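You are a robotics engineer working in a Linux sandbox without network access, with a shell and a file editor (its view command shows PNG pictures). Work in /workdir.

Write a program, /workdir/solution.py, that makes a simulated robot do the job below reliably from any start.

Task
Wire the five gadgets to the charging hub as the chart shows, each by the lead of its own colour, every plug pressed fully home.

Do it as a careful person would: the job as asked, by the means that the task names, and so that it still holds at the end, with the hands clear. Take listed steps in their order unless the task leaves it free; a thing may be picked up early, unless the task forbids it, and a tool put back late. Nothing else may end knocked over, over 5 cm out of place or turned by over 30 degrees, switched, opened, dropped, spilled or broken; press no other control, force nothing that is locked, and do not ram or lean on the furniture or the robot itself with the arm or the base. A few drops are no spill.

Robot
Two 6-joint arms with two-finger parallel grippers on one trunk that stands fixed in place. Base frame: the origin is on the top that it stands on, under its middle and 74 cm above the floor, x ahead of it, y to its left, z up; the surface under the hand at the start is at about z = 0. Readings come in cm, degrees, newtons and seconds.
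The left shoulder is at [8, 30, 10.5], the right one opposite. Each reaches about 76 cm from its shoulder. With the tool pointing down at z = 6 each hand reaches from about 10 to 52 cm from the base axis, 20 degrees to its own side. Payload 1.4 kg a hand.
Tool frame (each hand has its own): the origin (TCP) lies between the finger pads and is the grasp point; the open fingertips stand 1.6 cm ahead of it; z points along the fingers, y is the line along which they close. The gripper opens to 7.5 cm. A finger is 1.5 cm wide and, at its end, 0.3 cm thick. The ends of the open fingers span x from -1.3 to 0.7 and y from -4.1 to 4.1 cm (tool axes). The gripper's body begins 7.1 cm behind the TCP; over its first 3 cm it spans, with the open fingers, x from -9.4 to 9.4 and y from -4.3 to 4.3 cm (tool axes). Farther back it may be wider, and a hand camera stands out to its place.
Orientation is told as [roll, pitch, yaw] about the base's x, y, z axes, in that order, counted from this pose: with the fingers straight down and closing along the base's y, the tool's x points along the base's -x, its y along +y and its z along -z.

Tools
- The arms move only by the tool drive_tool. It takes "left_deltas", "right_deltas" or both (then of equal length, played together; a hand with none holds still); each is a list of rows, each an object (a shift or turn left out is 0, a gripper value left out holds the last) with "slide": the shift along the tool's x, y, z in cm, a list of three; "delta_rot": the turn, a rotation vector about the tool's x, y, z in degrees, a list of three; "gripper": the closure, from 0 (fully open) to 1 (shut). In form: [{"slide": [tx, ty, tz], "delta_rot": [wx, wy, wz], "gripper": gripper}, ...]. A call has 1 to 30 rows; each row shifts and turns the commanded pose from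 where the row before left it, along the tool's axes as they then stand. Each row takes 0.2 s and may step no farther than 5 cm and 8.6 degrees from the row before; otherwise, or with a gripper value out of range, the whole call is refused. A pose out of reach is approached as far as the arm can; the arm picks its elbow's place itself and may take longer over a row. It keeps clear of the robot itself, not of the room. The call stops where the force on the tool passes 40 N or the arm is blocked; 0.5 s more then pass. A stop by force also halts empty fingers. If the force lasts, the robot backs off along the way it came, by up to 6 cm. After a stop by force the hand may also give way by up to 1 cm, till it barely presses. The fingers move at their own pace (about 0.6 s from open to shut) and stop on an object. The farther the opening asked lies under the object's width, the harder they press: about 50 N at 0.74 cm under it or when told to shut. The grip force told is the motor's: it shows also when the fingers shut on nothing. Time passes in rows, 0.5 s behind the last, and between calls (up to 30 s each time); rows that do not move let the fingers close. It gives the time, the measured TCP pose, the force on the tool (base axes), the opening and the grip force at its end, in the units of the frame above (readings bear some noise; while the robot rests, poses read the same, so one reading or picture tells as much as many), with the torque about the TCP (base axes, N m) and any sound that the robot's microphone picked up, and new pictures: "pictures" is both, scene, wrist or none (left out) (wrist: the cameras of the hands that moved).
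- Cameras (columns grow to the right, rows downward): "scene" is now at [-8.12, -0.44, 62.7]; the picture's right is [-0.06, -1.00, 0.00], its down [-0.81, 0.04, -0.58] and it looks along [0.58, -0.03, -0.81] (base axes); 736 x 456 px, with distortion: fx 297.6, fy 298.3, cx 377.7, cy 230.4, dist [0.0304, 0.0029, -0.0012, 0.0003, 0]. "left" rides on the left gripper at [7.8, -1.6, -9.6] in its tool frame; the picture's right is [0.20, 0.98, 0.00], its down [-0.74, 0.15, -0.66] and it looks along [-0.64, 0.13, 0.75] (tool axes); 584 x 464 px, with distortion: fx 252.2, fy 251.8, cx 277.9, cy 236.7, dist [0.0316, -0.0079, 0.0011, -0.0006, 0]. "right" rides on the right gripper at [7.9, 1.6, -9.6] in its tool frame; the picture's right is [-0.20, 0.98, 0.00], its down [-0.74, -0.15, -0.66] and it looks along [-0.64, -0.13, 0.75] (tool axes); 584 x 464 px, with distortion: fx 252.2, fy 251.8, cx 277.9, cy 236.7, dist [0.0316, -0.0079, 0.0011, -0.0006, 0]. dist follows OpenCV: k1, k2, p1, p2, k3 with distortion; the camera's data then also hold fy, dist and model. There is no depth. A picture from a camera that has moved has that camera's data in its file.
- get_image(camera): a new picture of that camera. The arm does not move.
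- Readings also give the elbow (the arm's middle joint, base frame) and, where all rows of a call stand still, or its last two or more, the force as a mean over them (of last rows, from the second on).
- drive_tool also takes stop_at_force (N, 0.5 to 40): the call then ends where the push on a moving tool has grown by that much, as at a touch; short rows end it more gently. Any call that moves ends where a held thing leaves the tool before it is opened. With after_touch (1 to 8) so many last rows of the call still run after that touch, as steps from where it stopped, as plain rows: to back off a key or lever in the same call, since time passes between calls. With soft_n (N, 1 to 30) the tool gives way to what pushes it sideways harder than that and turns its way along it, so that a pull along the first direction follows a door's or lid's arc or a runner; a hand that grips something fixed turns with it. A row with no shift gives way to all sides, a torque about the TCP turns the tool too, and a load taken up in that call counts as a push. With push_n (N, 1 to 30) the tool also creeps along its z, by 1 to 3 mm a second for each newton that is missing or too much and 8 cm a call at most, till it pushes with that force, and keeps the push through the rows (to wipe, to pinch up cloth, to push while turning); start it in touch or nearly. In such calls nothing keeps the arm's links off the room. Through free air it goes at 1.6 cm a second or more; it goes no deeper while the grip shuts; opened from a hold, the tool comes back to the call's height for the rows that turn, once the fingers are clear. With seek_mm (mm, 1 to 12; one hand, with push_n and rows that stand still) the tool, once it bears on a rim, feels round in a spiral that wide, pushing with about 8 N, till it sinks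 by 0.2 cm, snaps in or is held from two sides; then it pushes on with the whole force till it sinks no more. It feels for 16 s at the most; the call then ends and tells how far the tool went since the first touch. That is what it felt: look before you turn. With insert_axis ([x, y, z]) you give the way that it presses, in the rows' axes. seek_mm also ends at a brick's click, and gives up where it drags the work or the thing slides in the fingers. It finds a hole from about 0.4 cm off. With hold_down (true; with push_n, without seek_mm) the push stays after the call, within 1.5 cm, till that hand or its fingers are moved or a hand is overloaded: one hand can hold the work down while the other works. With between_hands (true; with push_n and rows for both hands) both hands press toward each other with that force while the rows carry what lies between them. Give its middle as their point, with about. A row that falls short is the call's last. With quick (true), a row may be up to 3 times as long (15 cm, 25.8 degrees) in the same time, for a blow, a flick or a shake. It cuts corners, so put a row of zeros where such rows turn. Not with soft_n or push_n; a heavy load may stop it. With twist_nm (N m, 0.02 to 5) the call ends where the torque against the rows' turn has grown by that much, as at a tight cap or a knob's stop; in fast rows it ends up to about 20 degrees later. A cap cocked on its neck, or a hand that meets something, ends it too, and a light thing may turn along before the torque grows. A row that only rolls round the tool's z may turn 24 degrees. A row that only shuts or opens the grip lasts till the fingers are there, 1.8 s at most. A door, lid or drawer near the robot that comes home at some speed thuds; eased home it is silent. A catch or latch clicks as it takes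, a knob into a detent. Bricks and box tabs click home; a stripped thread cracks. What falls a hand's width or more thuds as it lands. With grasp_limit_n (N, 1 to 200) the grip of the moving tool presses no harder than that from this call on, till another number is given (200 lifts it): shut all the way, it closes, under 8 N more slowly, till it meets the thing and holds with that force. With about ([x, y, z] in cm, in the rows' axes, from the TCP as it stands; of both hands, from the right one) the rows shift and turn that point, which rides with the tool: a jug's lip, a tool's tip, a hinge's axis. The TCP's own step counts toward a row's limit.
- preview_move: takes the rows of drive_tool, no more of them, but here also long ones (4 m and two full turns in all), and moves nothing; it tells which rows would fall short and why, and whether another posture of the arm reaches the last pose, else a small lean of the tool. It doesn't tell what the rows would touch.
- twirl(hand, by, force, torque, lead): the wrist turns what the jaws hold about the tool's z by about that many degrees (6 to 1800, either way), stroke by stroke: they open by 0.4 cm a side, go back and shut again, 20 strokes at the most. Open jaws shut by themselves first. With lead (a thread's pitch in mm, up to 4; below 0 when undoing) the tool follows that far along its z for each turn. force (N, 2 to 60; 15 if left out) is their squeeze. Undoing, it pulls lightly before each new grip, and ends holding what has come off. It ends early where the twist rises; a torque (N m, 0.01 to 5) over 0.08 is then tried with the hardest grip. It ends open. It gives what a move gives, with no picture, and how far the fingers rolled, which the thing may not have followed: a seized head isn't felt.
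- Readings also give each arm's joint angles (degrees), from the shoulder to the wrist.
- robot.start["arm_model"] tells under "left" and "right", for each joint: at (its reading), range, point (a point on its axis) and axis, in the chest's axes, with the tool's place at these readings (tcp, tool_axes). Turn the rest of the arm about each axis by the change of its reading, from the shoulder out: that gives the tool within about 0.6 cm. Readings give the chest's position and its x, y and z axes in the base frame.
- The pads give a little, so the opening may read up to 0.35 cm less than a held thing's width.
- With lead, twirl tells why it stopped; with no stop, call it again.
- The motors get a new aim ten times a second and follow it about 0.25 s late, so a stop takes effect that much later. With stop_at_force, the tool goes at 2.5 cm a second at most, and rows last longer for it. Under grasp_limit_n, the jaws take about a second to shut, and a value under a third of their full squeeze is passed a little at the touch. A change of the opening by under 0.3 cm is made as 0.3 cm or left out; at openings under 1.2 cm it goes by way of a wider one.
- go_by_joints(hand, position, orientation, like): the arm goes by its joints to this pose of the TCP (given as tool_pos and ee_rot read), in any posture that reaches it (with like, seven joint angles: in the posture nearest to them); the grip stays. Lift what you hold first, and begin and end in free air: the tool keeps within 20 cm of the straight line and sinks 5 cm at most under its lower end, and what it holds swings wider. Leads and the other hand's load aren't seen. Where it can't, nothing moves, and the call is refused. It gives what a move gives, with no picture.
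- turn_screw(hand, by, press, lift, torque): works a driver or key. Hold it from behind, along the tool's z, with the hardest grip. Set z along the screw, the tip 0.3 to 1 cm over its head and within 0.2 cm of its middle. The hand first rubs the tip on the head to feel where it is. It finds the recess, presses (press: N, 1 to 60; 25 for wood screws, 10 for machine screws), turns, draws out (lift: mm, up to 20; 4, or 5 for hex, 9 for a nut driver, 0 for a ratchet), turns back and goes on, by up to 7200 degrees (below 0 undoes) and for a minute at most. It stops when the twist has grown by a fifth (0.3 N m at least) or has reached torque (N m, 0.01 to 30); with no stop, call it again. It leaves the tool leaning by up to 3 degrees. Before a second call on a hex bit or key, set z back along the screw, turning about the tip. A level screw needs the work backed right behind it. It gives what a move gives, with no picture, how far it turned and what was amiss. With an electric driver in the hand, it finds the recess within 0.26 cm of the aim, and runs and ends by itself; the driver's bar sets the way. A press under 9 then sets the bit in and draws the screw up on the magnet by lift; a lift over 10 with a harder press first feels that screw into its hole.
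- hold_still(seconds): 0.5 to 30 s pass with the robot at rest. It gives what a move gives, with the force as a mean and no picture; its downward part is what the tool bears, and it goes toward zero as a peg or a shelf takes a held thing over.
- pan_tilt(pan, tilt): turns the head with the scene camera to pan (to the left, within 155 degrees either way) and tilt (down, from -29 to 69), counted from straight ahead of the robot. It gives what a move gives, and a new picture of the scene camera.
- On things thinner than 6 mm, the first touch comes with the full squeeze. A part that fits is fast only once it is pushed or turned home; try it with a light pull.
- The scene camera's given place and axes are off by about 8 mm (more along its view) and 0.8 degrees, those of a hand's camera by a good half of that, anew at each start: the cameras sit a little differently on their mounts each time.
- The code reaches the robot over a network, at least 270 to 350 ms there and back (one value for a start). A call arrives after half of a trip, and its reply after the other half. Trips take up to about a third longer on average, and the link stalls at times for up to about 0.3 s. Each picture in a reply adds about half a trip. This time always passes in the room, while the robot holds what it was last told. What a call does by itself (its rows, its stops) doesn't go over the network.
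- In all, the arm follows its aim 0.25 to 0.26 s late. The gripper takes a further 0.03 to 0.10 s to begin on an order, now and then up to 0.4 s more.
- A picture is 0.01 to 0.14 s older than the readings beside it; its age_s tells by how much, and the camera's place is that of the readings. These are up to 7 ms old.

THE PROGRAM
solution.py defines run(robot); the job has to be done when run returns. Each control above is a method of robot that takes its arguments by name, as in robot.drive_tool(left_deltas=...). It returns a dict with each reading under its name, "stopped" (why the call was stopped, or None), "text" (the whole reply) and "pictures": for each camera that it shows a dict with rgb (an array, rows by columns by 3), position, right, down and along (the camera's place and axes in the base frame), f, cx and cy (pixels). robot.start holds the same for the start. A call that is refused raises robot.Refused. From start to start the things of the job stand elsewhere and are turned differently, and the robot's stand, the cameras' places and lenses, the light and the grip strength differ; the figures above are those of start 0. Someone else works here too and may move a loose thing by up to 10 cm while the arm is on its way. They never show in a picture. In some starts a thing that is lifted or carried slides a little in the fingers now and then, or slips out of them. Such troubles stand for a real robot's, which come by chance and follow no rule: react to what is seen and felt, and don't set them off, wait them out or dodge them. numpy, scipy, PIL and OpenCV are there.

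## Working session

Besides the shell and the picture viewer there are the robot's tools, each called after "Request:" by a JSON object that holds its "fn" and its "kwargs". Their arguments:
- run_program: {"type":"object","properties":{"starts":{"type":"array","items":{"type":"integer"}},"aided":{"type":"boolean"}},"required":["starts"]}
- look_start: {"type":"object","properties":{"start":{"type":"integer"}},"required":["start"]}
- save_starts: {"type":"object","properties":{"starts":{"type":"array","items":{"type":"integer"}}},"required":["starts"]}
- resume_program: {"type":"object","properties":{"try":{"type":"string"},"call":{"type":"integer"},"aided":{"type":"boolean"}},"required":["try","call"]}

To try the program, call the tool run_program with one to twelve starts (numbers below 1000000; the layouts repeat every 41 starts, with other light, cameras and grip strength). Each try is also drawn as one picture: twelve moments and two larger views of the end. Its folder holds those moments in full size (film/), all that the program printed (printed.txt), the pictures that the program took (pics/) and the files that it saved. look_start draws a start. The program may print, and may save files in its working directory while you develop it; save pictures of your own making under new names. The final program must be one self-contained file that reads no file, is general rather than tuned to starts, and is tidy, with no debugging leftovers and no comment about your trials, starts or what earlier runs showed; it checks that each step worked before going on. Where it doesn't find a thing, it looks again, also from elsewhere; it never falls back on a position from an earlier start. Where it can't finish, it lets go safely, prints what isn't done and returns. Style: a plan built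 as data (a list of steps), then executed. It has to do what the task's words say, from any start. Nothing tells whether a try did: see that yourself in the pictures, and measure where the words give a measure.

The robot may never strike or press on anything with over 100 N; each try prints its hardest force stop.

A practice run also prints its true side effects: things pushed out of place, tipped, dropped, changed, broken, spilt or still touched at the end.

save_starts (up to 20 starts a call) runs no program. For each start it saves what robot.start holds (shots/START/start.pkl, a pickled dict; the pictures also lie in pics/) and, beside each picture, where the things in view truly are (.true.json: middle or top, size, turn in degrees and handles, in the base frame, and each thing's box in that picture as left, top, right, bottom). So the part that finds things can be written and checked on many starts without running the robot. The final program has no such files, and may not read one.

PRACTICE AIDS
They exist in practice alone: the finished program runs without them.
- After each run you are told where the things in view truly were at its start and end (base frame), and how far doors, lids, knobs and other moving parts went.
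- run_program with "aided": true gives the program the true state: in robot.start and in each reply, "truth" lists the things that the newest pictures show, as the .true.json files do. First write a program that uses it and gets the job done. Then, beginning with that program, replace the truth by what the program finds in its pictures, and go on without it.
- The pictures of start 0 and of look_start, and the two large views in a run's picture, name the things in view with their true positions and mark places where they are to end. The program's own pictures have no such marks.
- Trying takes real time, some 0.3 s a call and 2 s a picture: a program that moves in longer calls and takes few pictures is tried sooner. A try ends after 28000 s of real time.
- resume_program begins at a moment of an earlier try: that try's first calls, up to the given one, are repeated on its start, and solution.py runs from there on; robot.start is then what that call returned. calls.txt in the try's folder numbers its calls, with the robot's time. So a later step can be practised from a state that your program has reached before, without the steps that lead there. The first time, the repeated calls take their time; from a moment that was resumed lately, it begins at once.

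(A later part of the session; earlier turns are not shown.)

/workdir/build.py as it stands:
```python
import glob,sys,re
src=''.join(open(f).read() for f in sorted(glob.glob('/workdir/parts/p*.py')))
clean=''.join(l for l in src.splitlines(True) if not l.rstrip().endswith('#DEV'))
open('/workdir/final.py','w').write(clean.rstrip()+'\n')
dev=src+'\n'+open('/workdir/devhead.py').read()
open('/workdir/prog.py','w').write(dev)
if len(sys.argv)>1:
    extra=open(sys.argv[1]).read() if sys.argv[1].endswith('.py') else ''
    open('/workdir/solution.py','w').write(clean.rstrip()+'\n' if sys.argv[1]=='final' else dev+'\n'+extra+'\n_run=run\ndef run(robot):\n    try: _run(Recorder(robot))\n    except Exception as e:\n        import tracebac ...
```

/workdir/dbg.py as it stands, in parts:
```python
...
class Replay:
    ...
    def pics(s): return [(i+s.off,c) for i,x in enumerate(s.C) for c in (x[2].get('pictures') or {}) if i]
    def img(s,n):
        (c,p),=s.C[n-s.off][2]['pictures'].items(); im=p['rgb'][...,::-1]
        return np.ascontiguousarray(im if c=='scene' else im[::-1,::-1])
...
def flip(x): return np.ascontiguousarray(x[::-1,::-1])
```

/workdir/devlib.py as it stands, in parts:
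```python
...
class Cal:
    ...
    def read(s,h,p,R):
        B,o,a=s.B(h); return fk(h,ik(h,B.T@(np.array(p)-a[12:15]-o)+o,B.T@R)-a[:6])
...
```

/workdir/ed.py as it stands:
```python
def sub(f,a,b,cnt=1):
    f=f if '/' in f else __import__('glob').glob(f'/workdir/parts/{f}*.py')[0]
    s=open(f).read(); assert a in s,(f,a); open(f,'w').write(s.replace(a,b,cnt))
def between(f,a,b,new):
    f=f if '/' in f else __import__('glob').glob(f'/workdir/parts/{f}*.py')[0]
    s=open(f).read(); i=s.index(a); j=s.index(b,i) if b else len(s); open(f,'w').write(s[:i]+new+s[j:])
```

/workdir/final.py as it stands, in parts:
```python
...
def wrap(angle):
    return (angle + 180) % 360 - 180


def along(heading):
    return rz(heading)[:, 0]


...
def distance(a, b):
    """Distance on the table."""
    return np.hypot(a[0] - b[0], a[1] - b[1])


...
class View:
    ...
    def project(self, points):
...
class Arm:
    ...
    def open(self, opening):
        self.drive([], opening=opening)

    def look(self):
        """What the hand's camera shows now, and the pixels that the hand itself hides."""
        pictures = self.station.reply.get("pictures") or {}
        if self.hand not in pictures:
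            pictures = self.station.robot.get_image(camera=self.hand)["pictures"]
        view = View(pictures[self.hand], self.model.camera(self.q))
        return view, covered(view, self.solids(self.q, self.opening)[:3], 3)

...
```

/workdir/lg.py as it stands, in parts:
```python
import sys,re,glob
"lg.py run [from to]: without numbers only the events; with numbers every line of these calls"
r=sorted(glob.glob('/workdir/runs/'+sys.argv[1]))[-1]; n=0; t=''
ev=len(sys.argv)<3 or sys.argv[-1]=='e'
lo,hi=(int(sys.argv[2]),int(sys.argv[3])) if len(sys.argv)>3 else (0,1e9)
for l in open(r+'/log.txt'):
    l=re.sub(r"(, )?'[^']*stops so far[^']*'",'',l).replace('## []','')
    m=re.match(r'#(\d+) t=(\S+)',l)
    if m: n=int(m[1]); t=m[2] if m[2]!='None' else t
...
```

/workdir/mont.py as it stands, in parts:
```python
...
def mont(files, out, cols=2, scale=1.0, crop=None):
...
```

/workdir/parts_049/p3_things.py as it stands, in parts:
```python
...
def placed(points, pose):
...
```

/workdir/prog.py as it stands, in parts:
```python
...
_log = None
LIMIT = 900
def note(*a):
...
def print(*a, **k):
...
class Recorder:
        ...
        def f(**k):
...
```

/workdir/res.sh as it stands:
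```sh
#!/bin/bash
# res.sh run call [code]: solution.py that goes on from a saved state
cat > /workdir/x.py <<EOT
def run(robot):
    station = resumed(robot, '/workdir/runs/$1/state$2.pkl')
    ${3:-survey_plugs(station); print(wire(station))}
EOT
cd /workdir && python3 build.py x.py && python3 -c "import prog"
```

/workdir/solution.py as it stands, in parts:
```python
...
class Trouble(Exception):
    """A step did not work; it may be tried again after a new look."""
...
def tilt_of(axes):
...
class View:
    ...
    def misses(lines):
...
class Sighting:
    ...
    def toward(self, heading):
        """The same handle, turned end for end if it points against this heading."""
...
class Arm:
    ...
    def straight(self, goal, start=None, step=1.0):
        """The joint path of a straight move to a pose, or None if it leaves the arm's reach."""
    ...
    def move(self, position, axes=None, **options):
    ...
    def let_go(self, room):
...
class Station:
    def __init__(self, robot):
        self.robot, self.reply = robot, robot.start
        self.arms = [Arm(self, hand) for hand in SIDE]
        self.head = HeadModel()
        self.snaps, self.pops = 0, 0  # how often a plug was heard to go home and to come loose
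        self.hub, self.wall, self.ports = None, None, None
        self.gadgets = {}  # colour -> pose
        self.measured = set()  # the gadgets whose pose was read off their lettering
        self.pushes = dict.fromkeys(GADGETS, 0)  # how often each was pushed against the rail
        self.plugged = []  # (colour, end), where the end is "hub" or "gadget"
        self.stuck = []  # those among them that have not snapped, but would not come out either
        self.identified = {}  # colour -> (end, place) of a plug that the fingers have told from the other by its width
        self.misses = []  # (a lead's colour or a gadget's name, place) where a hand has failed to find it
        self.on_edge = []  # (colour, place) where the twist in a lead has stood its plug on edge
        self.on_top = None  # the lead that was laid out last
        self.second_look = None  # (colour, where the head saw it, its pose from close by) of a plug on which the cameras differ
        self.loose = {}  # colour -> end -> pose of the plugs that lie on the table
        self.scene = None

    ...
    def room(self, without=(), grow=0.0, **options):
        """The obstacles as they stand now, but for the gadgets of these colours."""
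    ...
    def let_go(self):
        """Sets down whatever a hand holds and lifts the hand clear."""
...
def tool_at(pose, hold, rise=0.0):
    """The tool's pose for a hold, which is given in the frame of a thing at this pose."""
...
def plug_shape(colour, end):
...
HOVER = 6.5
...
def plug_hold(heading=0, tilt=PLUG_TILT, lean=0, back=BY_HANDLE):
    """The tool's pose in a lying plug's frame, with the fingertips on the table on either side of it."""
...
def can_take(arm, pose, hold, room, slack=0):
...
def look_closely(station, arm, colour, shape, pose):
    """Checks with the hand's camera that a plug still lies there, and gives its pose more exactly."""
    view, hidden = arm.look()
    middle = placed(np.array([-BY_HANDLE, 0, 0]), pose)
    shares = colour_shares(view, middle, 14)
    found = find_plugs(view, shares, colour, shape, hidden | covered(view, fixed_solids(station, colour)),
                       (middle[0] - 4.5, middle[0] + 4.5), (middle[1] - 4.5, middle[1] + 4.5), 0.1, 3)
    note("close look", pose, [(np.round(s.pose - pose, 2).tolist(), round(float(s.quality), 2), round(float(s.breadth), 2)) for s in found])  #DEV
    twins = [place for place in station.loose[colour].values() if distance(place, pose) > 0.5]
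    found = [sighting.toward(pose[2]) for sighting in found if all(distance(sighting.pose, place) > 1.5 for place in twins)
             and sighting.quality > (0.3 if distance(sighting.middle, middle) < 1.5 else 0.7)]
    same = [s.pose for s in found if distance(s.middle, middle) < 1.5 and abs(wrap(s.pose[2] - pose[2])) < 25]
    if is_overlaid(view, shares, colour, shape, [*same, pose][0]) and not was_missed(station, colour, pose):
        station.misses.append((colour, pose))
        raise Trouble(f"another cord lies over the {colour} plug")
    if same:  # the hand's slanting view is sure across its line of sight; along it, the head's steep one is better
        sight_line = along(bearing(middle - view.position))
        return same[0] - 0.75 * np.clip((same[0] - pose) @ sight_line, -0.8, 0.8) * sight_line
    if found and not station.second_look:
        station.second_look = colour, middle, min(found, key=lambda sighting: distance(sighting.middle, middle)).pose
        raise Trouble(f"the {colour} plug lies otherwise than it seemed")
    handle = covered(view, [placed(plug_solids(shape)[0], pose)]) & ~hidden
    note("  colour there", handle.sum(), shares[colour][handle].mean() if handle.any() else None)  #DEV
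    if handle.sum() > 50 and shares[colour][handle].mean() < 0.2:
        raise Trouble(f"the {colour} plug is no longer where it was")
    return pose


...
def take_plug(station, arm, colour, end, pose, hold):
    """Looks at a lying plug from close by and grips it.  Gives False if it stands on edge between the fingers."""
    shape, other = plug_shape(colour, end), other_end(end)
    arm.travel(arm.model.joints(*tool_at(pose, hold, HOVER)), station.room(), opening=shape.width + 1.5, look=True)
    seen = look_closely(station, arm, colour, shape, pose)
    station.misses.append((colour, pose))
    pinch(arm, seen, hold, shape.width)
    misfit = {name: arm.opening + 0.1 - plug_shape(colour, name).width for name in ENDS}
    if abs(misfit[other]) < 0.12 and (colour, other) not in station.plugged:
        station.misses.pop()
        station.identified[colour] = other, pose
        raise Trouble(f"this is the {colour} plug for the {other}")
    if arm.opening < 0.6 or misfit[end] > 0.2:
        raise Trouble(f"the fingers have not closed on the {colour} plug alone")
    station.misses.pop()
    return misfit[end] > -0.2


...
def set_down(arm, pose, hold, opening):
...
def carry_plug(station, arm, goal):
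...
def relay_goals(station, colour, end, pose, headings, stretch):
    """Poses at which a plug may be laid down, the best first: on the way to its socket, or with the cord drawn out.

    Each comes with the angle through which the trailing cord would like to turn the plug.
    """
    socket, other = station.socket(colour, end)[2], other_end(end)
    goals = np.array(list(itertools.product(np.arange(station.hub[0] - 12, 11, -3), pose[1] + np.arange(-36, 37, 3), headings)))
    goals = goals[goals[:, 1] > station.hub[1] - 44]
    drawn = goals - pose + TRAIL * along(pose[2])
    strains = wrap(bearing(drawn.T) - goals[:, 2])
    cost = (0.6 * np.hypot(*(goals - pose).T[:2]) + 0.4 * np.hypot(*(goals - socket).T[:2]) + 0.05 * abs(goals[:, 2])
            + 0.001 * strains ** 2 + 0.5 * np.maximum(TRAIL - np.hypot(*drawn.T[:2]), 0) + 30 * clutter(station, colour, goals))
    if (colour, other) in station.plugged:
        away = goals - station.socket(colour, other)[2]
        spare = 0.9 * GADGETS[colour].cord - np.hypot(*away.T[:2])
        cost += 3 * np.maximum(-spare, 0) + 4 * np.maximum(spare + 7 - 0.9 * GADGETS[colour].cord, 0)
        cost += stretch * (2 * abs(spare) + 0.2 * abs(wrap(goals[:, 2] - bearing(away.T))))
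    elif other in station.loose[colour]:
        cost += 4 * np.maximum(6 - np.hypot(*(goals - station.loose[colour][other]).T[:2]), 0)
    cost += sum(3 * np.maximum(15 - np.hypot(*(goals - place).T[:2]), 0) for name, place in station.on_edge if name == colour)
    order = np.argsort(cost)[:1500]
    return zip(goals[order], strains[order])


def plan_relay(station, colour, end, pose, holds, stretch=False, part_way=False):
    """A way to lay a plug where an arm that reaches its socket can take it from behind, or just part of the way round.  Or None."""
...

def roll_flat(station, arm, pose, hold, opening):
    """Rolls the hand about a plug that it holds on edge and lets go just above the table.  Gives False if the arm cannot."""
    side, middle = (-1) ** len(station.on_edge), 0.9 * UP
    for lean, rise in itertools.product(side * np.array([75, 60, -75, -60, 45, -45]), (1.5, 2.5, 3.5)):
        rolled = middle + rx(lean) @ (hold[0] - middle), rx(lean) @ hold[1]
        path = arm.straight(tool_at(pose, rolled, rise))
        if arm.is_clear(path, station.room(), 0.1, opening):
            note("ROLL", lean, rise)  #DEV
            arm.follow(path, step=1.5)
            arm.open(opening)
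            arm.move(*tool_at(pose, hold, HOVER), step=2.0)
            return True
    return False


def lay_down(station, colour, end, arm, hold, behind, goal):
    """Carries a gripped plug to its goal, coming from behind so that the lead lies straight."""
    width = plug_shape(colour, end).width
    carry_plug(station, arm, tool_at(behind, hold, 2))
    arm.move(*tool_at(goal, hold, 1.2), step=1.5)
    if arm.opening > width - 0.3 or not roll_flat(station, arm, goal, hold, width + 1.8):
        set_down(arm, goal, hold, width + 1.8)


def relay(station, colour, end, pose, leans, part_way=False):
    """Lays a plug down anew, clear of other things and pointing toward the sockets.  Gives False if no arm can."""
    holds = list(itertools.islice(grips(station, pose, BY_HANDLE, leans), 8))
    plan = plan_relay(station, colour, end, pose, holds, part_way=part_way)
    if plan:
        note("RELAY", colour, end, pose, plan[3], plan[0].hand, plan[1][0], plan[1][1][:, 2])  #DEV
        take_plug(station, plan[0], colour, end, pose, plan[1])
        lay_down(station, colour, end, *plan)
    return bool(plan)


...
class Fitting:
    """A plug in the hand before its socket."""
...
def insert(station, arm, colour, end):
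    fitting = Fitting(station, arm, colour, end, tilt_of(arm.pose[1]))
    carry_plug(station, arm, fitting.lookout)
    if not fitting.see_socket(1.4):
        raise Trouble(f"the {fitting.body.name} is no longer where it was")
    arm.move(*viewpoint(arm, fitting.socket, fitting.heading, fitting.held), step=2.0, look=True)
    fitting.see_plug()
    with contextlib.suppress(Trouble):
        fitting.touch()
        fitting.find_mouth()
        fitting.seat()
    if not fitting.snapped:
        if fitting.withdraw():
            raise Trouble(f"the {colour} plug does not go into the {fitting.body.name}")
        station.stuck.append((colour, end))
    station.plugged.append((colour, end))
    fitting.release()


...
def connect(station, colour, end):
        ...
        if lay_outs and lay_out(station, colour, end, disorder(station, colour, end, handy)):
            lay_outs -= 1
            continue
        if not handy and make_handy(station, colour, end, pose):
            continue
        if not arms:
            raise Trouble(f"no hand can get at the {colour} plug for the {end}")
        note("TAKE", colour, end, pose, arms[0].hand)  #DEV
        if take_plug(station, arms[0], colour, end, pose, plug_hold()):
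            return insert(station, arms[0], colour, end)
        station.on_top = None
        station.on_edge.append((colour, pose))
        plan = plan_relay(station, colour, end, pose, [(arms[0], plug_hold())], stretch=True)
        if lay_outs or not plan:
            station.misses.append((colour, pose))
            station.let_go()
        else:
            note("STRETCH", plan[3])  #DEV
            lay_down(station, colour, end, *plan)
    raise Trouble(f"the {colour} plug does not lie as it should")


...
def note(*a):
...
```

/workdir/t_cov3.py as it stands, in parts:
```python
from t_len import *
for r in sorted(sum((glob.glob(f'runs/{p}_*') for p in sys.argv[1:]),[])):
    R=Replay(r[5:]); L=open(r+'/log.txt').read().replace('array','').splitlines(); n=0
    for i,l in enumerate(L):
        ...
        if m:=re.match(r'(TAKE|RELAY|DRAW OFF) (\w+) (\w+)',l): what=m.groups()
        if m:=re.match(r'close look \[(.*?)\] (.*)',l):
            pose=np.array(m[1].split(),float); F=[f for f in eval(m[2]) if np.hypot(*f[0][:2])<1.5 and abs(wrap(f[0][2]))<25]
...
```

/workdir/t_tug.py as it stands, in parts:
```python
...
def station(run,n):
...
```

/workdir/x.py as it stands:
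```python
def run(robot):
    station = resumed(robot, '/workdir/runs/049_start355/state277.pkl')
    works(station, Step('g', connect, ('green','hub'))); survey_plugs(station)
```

```bash
cd /workdir && python3 lg.py 052_start355 | grep -v -E "face|spiral|press|held \[|touch|eased" | cut -c1-140; cat > allp.py <<'E'
from dbg import *
import sys
R=Replay(sys.argv[1]); ims=[]; lo=int(sys.argv[2]) if len(sys.argv)>2 else 0
for n,c in [p for p in R.pics() if p[0]>=lo][:int(sys.argv[3]) if len(sys.argv)>3 else 24]:
    im=R.img(n); im=cv2.resize(im[140:340,230:530],(480,320),interpolation=cv2.INTER_CUBIC) if c=='scene' else im[144:,50:530].copy()
    cv2.putText(im,str(n),(5,20),0,.7,(0,0,255),2); ims.append(im)
mont(ims,'v/a.png',6,0.66)
E
python3 allp.py 052_start355 0 18
```

```text
0 STEP g
278 TAKE green hub [34.7 5.91 33.87] left
280 close look [34.7 5.91 33.87] [([-0.12, 0.66, 11.95], 1.0, 1.62)]
286 width 1.84 1.8
287 #287 t=717.8 left ## ['stopped in row 3 (left hand): the force on the tool passed its limit at 40 N (the readings are from after the sto
287 TROUBLE the left arm stopped: stopped in row 3 (left hand): the force on the tool passed its limit at 40 N (the readings are from after 
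290 STEP g
294 TAKE green hub [34.14 5.89 36.76] left
296 close look [34.14 5.89 36.76] [([-0.19, 0.7, 9.8], 1.0, 1.48)]
302 width 0.9 1.8
302 STRETCH [35.31 11.89 45. ]
304 ROLL -60 2.5
311 TAKE green hub [ 40.47 -2.76 -10.39] left
313 close look [ 40.47 -2.76 -10.39] [([0.03, -0.08, 3.21], 1.0, 1.28)]
313 TROUBLE another cord lies over the green plug
315 STEP g
319 TUG green hub [40.38 -2.66 -5.98] [ 34.21 -2.49 372.02] [-9.4 3.42 0. ] right [ 0. 0. -1.]
321 cord [ 0.04 -0.2 0. ] -0.2 -0.2 1.0 0.74
326 width 0.32 0.4
327 cord held 0.32 4.7
335 TAKE green hub [29.43 2.54 22.31] left
337 close look [29.43 2.54 22.31] [([0.26, 0.59, 6.13], 0.9, 1.26)]
341 width 0.9 1.8
341 STRETCH [ 11.31 -3.46 -105. ]
344 ROLL -60 2.5
351 TAKE green hub [ 9.84 -2.67 153.37] right
353 close look [ 9.84 -2.67 153.37] [([2.14, -1.38, -195.73], 1.0, 2.17)]
359 width 1.7 1.8
377 pulled -8 [-2.34 -0.63 -2.3 ] [ 1. 0.1 -0.4]
378 TROUBLE the green plug does not go into the hub
381 STEP g
385 RELAY green hub [ 35.22 1.9 -179.02] [ 23.31 -13.1 -90. ] right [-0.05 -0. 1.66] [-0.67 0. -0.74]
386 Traceback (most recent call last):
386 RuntimeError: call limit
386 
```

View /workdir/v/a.png

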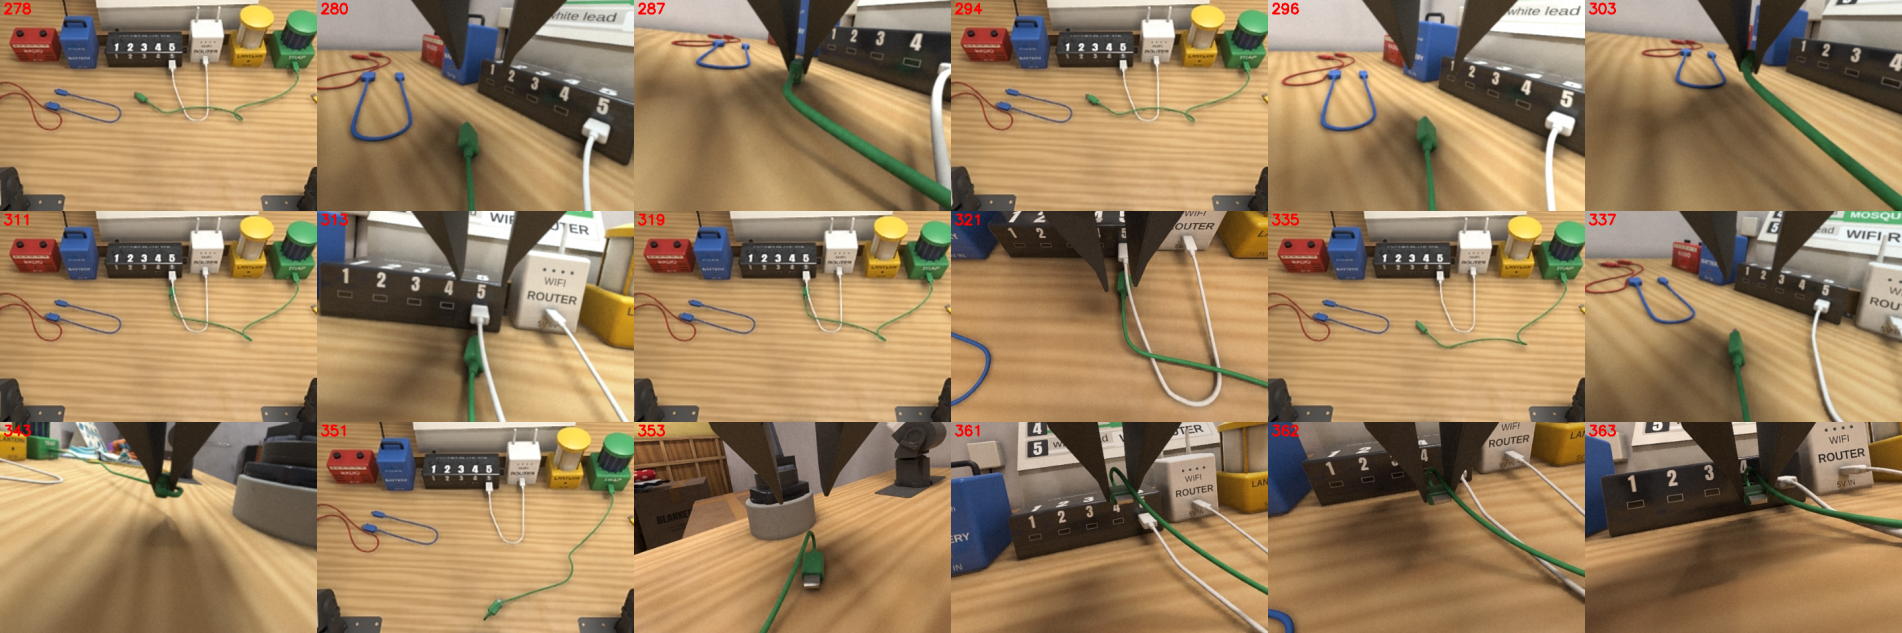

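```bash
cd /workdir && cat runs/0{30,32,41,49}_*/log.txt | grep -E "^width" | awk '$3>1{print $3, $2}' | sort | uniq -c | awk '{printf "%s:%s x%s  ", $2,$3,$1}'; echo; cat > t.py <<'E'
from t_len import *
ims=[]
for r in sorted(sum((glob.glob(f'runs/{p}_*') for p in ('030','032','041','049','052')),[])):
    R=None; L=open(r+'/log.txt').read().replace('array','').splitlines(); n=0
    for i,l in enumerate(L):
        if m:=re.match(r'#(\d+)',l): n=int(m[1])
        if m:=re.match(r'close look \[(.*?)\] (.*)',l):
            pose=np.array(m[1].split(),float); mid=pose-1.35*along(pose[2])
            F=[f for f in eval(m[2]) if distance(pose+f[0]-1.35*along(pose[2]+f[0][2]),mid)<1.5 and abs(wrap(f[0][2]))>150 and f[1]>.3]
            if F:
                R=R or Replay(r[5:]); st,arm,view,hidden=R.look(n)
                u,vv=view.project(placed(np.array([[-1.3,0,.5]]),pose))[0].astype(int)
                im=view.rgb.copy(); cv2.circle(im,tuple(int(x) for x in view.project(placed(np.array([[1.5,0,.5]]),pose))[0]),3,(255,0,255),-1)
                im=flip(cv2.copyMakeBorder(im,70,70,70,70,0)[vv:vv+140,u:u+140,::-1]); cv2.putText(im,f'{r[-3:]}:{n} {F[0][1]}',(2,12),0,.4,(0,0,255),1); ims.append(im)
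print(len(ims)); mont(ims[:48],'v/a.png',8,1.3)
E
python3 t.py; grep -n -A62 "^def plug_kernel" parts/p3_things.py | cut -d- -f2-
```

```text
1.2:0.0 x2  1.2:0.19 x1  1.2:0.26 x1  1.2:0.92 x1  1.2:0.99 x1  1.2:1.04 x1  1.2:1.06 x1  1.2:1.07 x2  1.2:1.08 x2  1.2:1.09 x19  1.2:1.1 x30  1.2:1.11 x22  1.2:1.12 x20  1.2:1.13 x1  1.2:1.14 x1  1.2:1.15 x1  1.2:1.7 x1  1.2:1.71 x1  1.2:1.72 x1  1.2:1.73 x1  1.4:0.9 x1  1.4:1.25 x1  1.4:1.26 x3  1.4:1.27 x10  1.4:1.28 x10  1.4:1.29 x30  1.4:1.3 x53  1.4:1.31 x22  1.4:1.32 x20  1.4:1.33 x3  1.4:1.5 x1  1.4:1.52 x1  1.4:1.68 x1  1.4:1.69 x1  1.8:0.0 x6  1.8:0.9 x9  1.8:0.92 x4  1.8:0.93 x7  1.8:1.06 x1  1.8:1.12 x1  1.8:1.66 x7  1.8:1.67 x6  1.8:1.68 x15  1.8:1.69 x21  1.8:1.7 x77  1.8:1.71 x52  1.8:1.72 x49  1.8:1.73 x36  1.8:1.74 x2  1.8:1.78 x1  1.8:1.92 x1  1.8:1.93 x1  
12
238:def plug_kernel(cell):
    """Answers to a plug's handle in a map from above: filled, and bare on either side."""
    steps = np.arange(-round(3 / cell), round(3 / cell) + 1) * cell
    x, y = np.meshgrid(abs(steps), abs(steps))
    handle = (x < 1.3) & (y < 0.6)
    beside = (x < 2.2) & (y > 1.3) & (y < 1.9)
    return handle / handle.sum() - 0.8 * beside / beside.sum()


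@dataclass
class Sighting:
    """A plug as one picture shows it."""
    pose: np.ndarray
    quality: float  # about 1 for a clear plug with a lead behind it
    breadth: float  # the width of its handle

    @property
    def middle(self):
        return self.pose[:2] - 1.35 * along(self.pose[2])[:2]

    def toward(self, heading):
        """The same handle, turned end for end if it points against this heading."""
        if abs(wrap(self.pose[2] - heading)) < 150:
            return self
        return replace(self, pose=np.r_[2 * self.middle - self.pose[:2], wrap(self.pose[2] + 180)])


def lead_behind(view, cord, middle, heading):
    """How plainly a lead runs back from a handle with this middle and heading."""
    steps = np.arange(0.6, 2.9, 0.25)
    lines = np.array([[middle - 1.9 * along(heading) - step * along(heading + bend) + rise * step * UP for step in steps]
                      for bend in range(-30, 31, 6) for rise in (-0.1, 0.2)])
    return np.sort(view.sample(lines, cord), 1)[:, :6].mean(1).max()


def fit_plug(view, shares, colour, shape, hidden, middle, heading):
    """Fits a plug to the handle that shows at this place, trying both ways along this heading."""
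    own, cord = (np.where(hidden, np.float32(0), shares[name]) for name in (colour, colour + " cord"))
    inside = plane_grid(middle, along(heading), along(heading + 90), np.linspace(-1, 1, 9), np.linspace(-0.4, 0.4, 5))
    level = max(np.median(view.sample(inside, own)), 0.3)
    coloured = Outline(view, np.where(hidden, -0.3, 2 * np.minimum(own / level, 1) - 1))
    metal = Outline(view, shares["grey"] - 0.4 - (own if colour != "white" else 0))
    handle, tip, sleeve = plug_solids(shape)
    leads = {way: lead_behind(view, cord, middle, way) for way in (heading, heading + 180)}
    fits = []
    for way in (way for way in leads if leads[way] > max(leads.values()) - 0.45):
        pose, total = fit_outlines([(coloured, handle), (metal, tip)], (*(middle + 1.35 * along(way))[:2], way), (0.3, 0.3, 8))
        size, centre = area(view, placed(handle, pose)), placed(np.array([-1.35, 0, 0.5]), pose)
        lead = lead_behind(view, cord, centre, pose[2])
        fits.append(((total + coloured.total(placed(sleeve, pose))) / size + 0.35 * lead, total / size, lead, pose, centre))
    _, filled, lead, pose, centre = max(fits, key=lambda fit: fit[0])
    section = view.sample(plane_grid(centre, along(pose[2]), along(pose[2] + 90),
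                                     np.linspace(-0.8, 0.8, 9), np.arange(-1.6, 1.65, 0.1)), shares[colour] / level)
    solidity = filled + 0.8 * (level - CORD_LEVELS[colour] - 0.25)
    quality = min(solidity / 0.6, 1) * (0.5 + 0.5 * min(lead / 0.5, 1))
    if colour == "blue":  # a white plug in the shade is bluish
        quality *= ramp(level, 0.4, 0.6)
    sighting = Sighting(np.array([*pose[:2], wrap(pose[2])]), quality, 0.1 * np.median(section.sum(0)) * level ** 0.5)
    sighting.debug = level, np.median(view.sample(inside, shares["white"])), [round(float(f[0]), 2) for f in fits], filled, lead  #DEV
    return sighting


def find_plugs(view, shares, colour, shape, hidden, x_range, y_range, cell, count):
```

View /workdir/v/a.png

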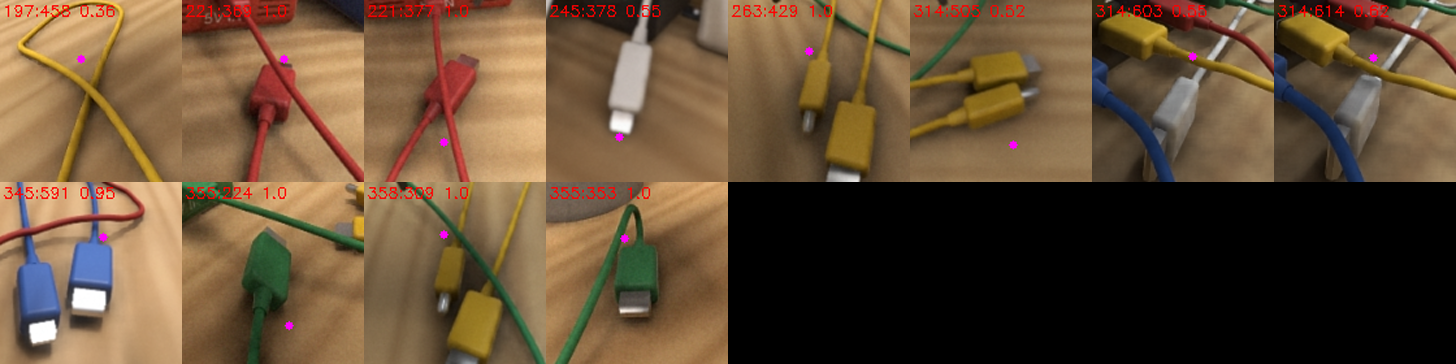

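```bash
cd /workdir && cat > e.py <<'E'
from ed import *
between('p8a','def roll_flat(','def relay(','''def lay_down(station, colour, end, arm, hold, behind, goal):
    """Carries a gripped plug to its goal, coming from behind so that the lead lies straight."""
    carry_plug(station, arm, tool_at(behind, hold, 2))
    arm.move(*tool_at(goal, hold, 1.2), step=1.5)
    set_down(arm, goal, hold, plug_shape(colour, end).width + 1.8)


''')
sub('p8a','''    found = [sighting.toward(pose[2]) for sighting in found if all(distance(sighting.pose, place) > 1.5 for place in twins)
             and sighting.quality > (0.3 if distance(sighting.middle, middle) < 1.5 else 0.7)]
''','''    found = [s if s.quality > 0.9 and not station.second_look else s.toward(pose[2]) for s in found
             if all(distance(s.pose, place) > 1.5 for place in twins) and s.quality > (0.3 if distance(s.middle, middle) < 1.5 else 0.7)]
''')
sub('p8a','''Gives False if it stands on edge between the fingers."""''','''Gives False if it stands on edge or aslant between the fingers."""''')
sub('p8a','if arm.opening < 0.6 or misfit[end] > 0.2:','if arm.opening < 0.6 or misfit[end] > 0.27:')
sub('p8a','''    return misfit[end] > -0.2
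''','''    return -0.2 < misfit[end] < 0.09


def take_squarely(station, arm, colour, end, pose):
    """Grips a plug by its sides.  A twist in its cord may tilt it, so the hand also tries leaning.  Gives False if it stays on edge."""
    holds = [plug_hold(), *(hold for hold in (plug_hold(lean=30), plug_hold(lean=-30)) if can_take(arm, pose, hold, station.room(floor=-5), 4))]
    for hold in holds:
        if take_plug(station, arm, colour, end, pose, hold):
            return True
        if hold is not holds[-1]:
            arm.open(plug_shape(colour, end).width + 1.5)
            arm.move(*tool_at(pose, hold, HOVER), step=2.0)
    return False
''')
sub('p8a','''    order = np.argsort(cost)[:1500]
''','''    order = [k for k in np.argsort(cost + 100 * (abs(strains) > 100))[:1500]]
'''.replace('[k for k in np.argsort(cost + 100 * (abs(strains) > 100))[:1500]]','np.argsort(cost + 100 * stretch * (abs(strains) > 80))[:1500]'))
between('p8b','        if take_plug(station, arms[0]','    raise Trouble(f"the {colour} plug does not lie','''        if take_squarely(station, arms[0], colour, end, pose):
            return insert(station, arms[0], colour, end)
        station.on_top = None
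        station.on_edge.append((colour, pose))
        plan = plan_relay(station, colour, end, pose, [(arms[0], plug_hold())], stretch=True)
        if lay_outs or not plan:
            station.misses.append((colour, pose))
            station.let_go()
        else:
            note("STRETCH", plan[3])  #DEV
            station.on_edge.append((colour, plan[-1]))
            lay_down(station, colour, end, *plan)
''')
sub('p8b','''    fitting = Fitting(station, arm, colour, end, tilt_of(arm.pose[1]))
''','''    sideways, _, downward = arm.pose[1][2]
    fitting = Fitting(station, arm, colour, end, np.degrees(np.arctan2(abs(sideways), -downward)))
'''.replace('sideways','backward'))
sub('p6',"where the twist in a lead has stood its plug on edge","where a plug that stands on edge has been tried")
E
python3 e.py; grep -n "misses" parts/*.py | cut -c1-140; ./res.sh 049_start355 277 "works(station, Step('g', connect, ('green','hub'))); survey_plugs(station)"; sed -i 's/^LIMIT = 900/LIMIT = 385/' solution.py
```

```text
parts/p2_view.py:150:    def misses(lines):
parts/p2_view.py:158:        miss = misses(lines)
parts/p2_view.py:172:            slopes.append((misses(moved) - miss) / 1e-3)
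parts/p2_view.py:182:    good = abs(misses(sight_lines(values))[0]) < 0.25
parts/p6_station.py:23:        self.misses = []  # (a lead's colour or a gadget's name, place) where a hand has failed to find it
parts/p7_gadgets.py:128:    station.misses.append((GADGETS[colour].name, pose))
parts/p8a_leads.py:269:        station.misses.append((colour, pose))
parts/p8a_leads.py:285:    return any(name == colour and distance(place, pose) < 0.8 for name, place in station.misses)
parts/p8a_leads.py:310:    station.misses.append((colour, pose))
parts/p8a_leads.py:314:        station.misses.pop()
parts/p8a_leads.py:319:    station.misses.pop()
parts/p8a_leads.py:352:    station.misses.append((colour, spot))
parts/p8a_leads.py:360:    station.misses.pop()
parts/p8a_leads.py:547:            station.misses.append((colour, spot))
parts/p8b_plugs.py:274:            station.misses.append((colour, pose))
```

Request:
{"fn": "resume_program", "kwargs": {"try": "runs/049_start355", "call": 277}}

```text
start 355: the program ran to its end; ended at 983 s after 109 calls; force stops 0; side effects: green plug a is still touched; hub lead green is still touched; picture: runs/053_start355/film.png
truly, at the start (base frame, cm): red lead middle [31.8, 32.4, 0.2]; red wide plug middle [32.7, 42.1, 0.5], turned 32.0 degrees; red small plug middle [36.5, 44.5, 0.6], turned 32.0 degrees; blue lead middle [30.2, 16.8, 0.2]; blue wide plug middle [30.9, 26.9, 0.5], turned -17.0 degrees; blue small plug middle [35.1, 25.5, 0.5], turned -17.0 degrees; white lead middle [35.8, -1.8, 0.2]; white wide plug middle [33.6, 8.1, 0.5], turned 0.0 degrees; white small plug middle [38.0, 8.0, 0.5], turned 0.0 degrees; yellow lead middle [24.3, -31.2, 0.4]; yellow wide plug middle [18.7, -18.3, 0.5],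 turned 15.0 degrees; yellow small plug middle [23.0, -17.2, 0.6], turned 14.0 degrees; green lead middle [28.1, -24.6, 0.3]; green wide plug middle [31.4, -10.1, 0.5], turned -21.0 degrees; green small plug middle [35.5, -11.6, 0.5], turned -21.0 degrees; pocket radio middle [44.1, 33.7, 4.3], turned -99.0 degrees
truly, at the end (base frame, cm): red lead middle [31.8, 32.4, 0.2]; red wide plug middle [32.7, 42.1, 0.5], turned 32.0 degrees; red small plug middle [36.5, 44.5, 0.6], turned 32.0 degrees; blue lead middle [30.2, 16.8, 0.2]; blue wide plug middle [30.9, 26.9, 0.5], turned -17.0 degrees; blue small plug middle [35.1, 25.5, 0.5], turned -17.0 degrees; white lead middle [33.3, -8.0, 1.2]; white wide plug middle [42.0, -2.7, 2.8], turned -89.0 degrees; white small plug middle [43.5, -11.4, 2.8], turned -91.0 degrees; yellow lead middle [19.4, -41.7, 0.3]; yellow wide plug middle [32.2, -38.4, 0.5], turned 118.0 degrees; yellow small plug middle [33.4, -41.2, 0.7], turned 84.0 degrees; green lead middle [34.5, -13.6, 1.5]; green wide plug middle [41.1, 1.0, 2.2], turned -91.0 degrees; green small plug middle [41.2, -34.1, 2.8], turned 87.0 degrees; wifi router middle [48.2, -11.5, 7.3], turned -90.0 degrees
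CRASH RuntimeError('call limit')
```

```bash
cd /workdir && python3 lg.py 053_start355 | cut -c1-140; python3 allp.py 053_start355 0 24
```

```text
0 STEP g
278 TAKE green hub [34.7 5.91 33.87] left
280 close look [34.7 5.91 33.87] [([-0.15, 0.64, 11.53], 1.0, 1.62)]
286 width 0.9 1.8
289 close look [34.7 5.91 33.87] [([0.25, -1.23, -1.5], 1.0, 1.57)]
293 width 0.9 1.8
293 STRETCH [35.31 11.91 45. ]
302 TAKE green hub [34.7 6.34 33.77] left
304 close look [34.7 6.34 33.77] [([-0.11, 0.65, 11.01], 1.0, 1.53)]
308 width 0.9 1.8
311 close look [34.7 6.34 33.77] [([-0.45, 0.35, 4.47], 1.0, 1.43)]
317 width 0.9 1.8
317 STRETCH [ 11.31 -2.66 -105. ]
327 TAKE green hub [ 14.03 0.26 117. ] right
329 close look [ 14.03 0.26 117. ] [([1.71, -2.1, -154.97], 1.0, 2.45)]
329 TROUBLE the green plug lies otherwise than it seemed
331 STEP g
335 RELAY green hub [ 15.75 -1.84 -37.96] [ 23.31 -10.84 -15. ] right [-1.4 0. 1.6] [ 0. 0. -1.]
337 close look [ 15.75 -1.84 -37.96] [([0.11, -0.18, -5.67], 0.8, 1.87)]
343 width 1.72 1.8
352 TAKE green hub [ 23.62 -10.76 -52.62] left
354 close look [ 23.62 -10.76 -52.62] [([-1.54, 2.13, 180.03], 1.0, 1.68)]
354 TROUBLE the green plug lies otherwise than it seemed
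356 STEP g
360 TAKE green hub [ 22.07 -8.63 127.41] right
362 close look [ 22.07 -8.63 127.41] [([0.9, -1.63, -188.7], 1.0, 1.77)]
365 width 1.66 1.8
367 face [-0.11 0.07 -0.09] 0.72 [-5.7 -0.16 5.35]
368 held [-0.01 0.76] 0.6 0.25
369 face [ 0.08 -0.05 -0. ] 0.71 [-1.92 -0.22 -0.53]
372 face [ 0.22 -0.1 0.09] 0.69 [-0.69 -0.36 -0.2 ]
372 touch [-0.91 -0.26 -0.29] [-1.4 1. -1.2]
373 spiral [0. 0.] [0. 0.] [ 0.03 -0.48 -0.28] [-3. 0. -0.3]
374 spiral [0. 0.] [-0.38 -0.23] [ 0.02 -0.4 -0.25] [-1.7 -1.4 -1.3]
375 spiral [ 0. -0.3] [-0.7 -0.43] [ 0.05 -0.19 -0.27] [-2.7 0. 0.2]
376 spiral [0. 0.3] [-0.86 -0.41] [ 0.05 -0.13 0.12] [-1.2 -0.7 -2.3]
377 spiral [0.3 0. ] [-0.96 -0.55] [0.07 0.08 0.08] [-2.5 -1.5 0. ]
378 spiral [-0.3 0. ] [-1.14 -0.49] [ 0.09 -0.04 0.14] [-4.1 0. -0.5]
379 spiral [ 0. -0.6] [-0.93 -0.38] [ 0.05 0.07 -0.12] [-4.4 -0.9 0.7]
380 spiral [0. 0.6] [-0.87 0.01] [0.08 0.04 0.22] [-2.2 1.2 -0.9]
381 spiral [0. 0.] [-0.84 -0.3 ] [0.1 0.01 0.02] [-3.9 0. -0.6]
382 press 11 [ 0.31 -0.12 0.18] [-10.4 -1.8 0.4] False
383 press 17 [ 0.44 -0.28 0.28] [-16.8 -1.1 0.9] False
384 press 28 [ 0.71 -0.57 0.35] [-28.9 -1.6 0.5] False
385 press 28 [ 0.75 -0.48 0.4 ] [-29.2 -0.2 2.2] False
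386 eased [0.12 0.05 0.01] [-2. 1.6 -0.1]
386 Traceback (most recent call last):
386 RuntimeError: call limit
386 
```

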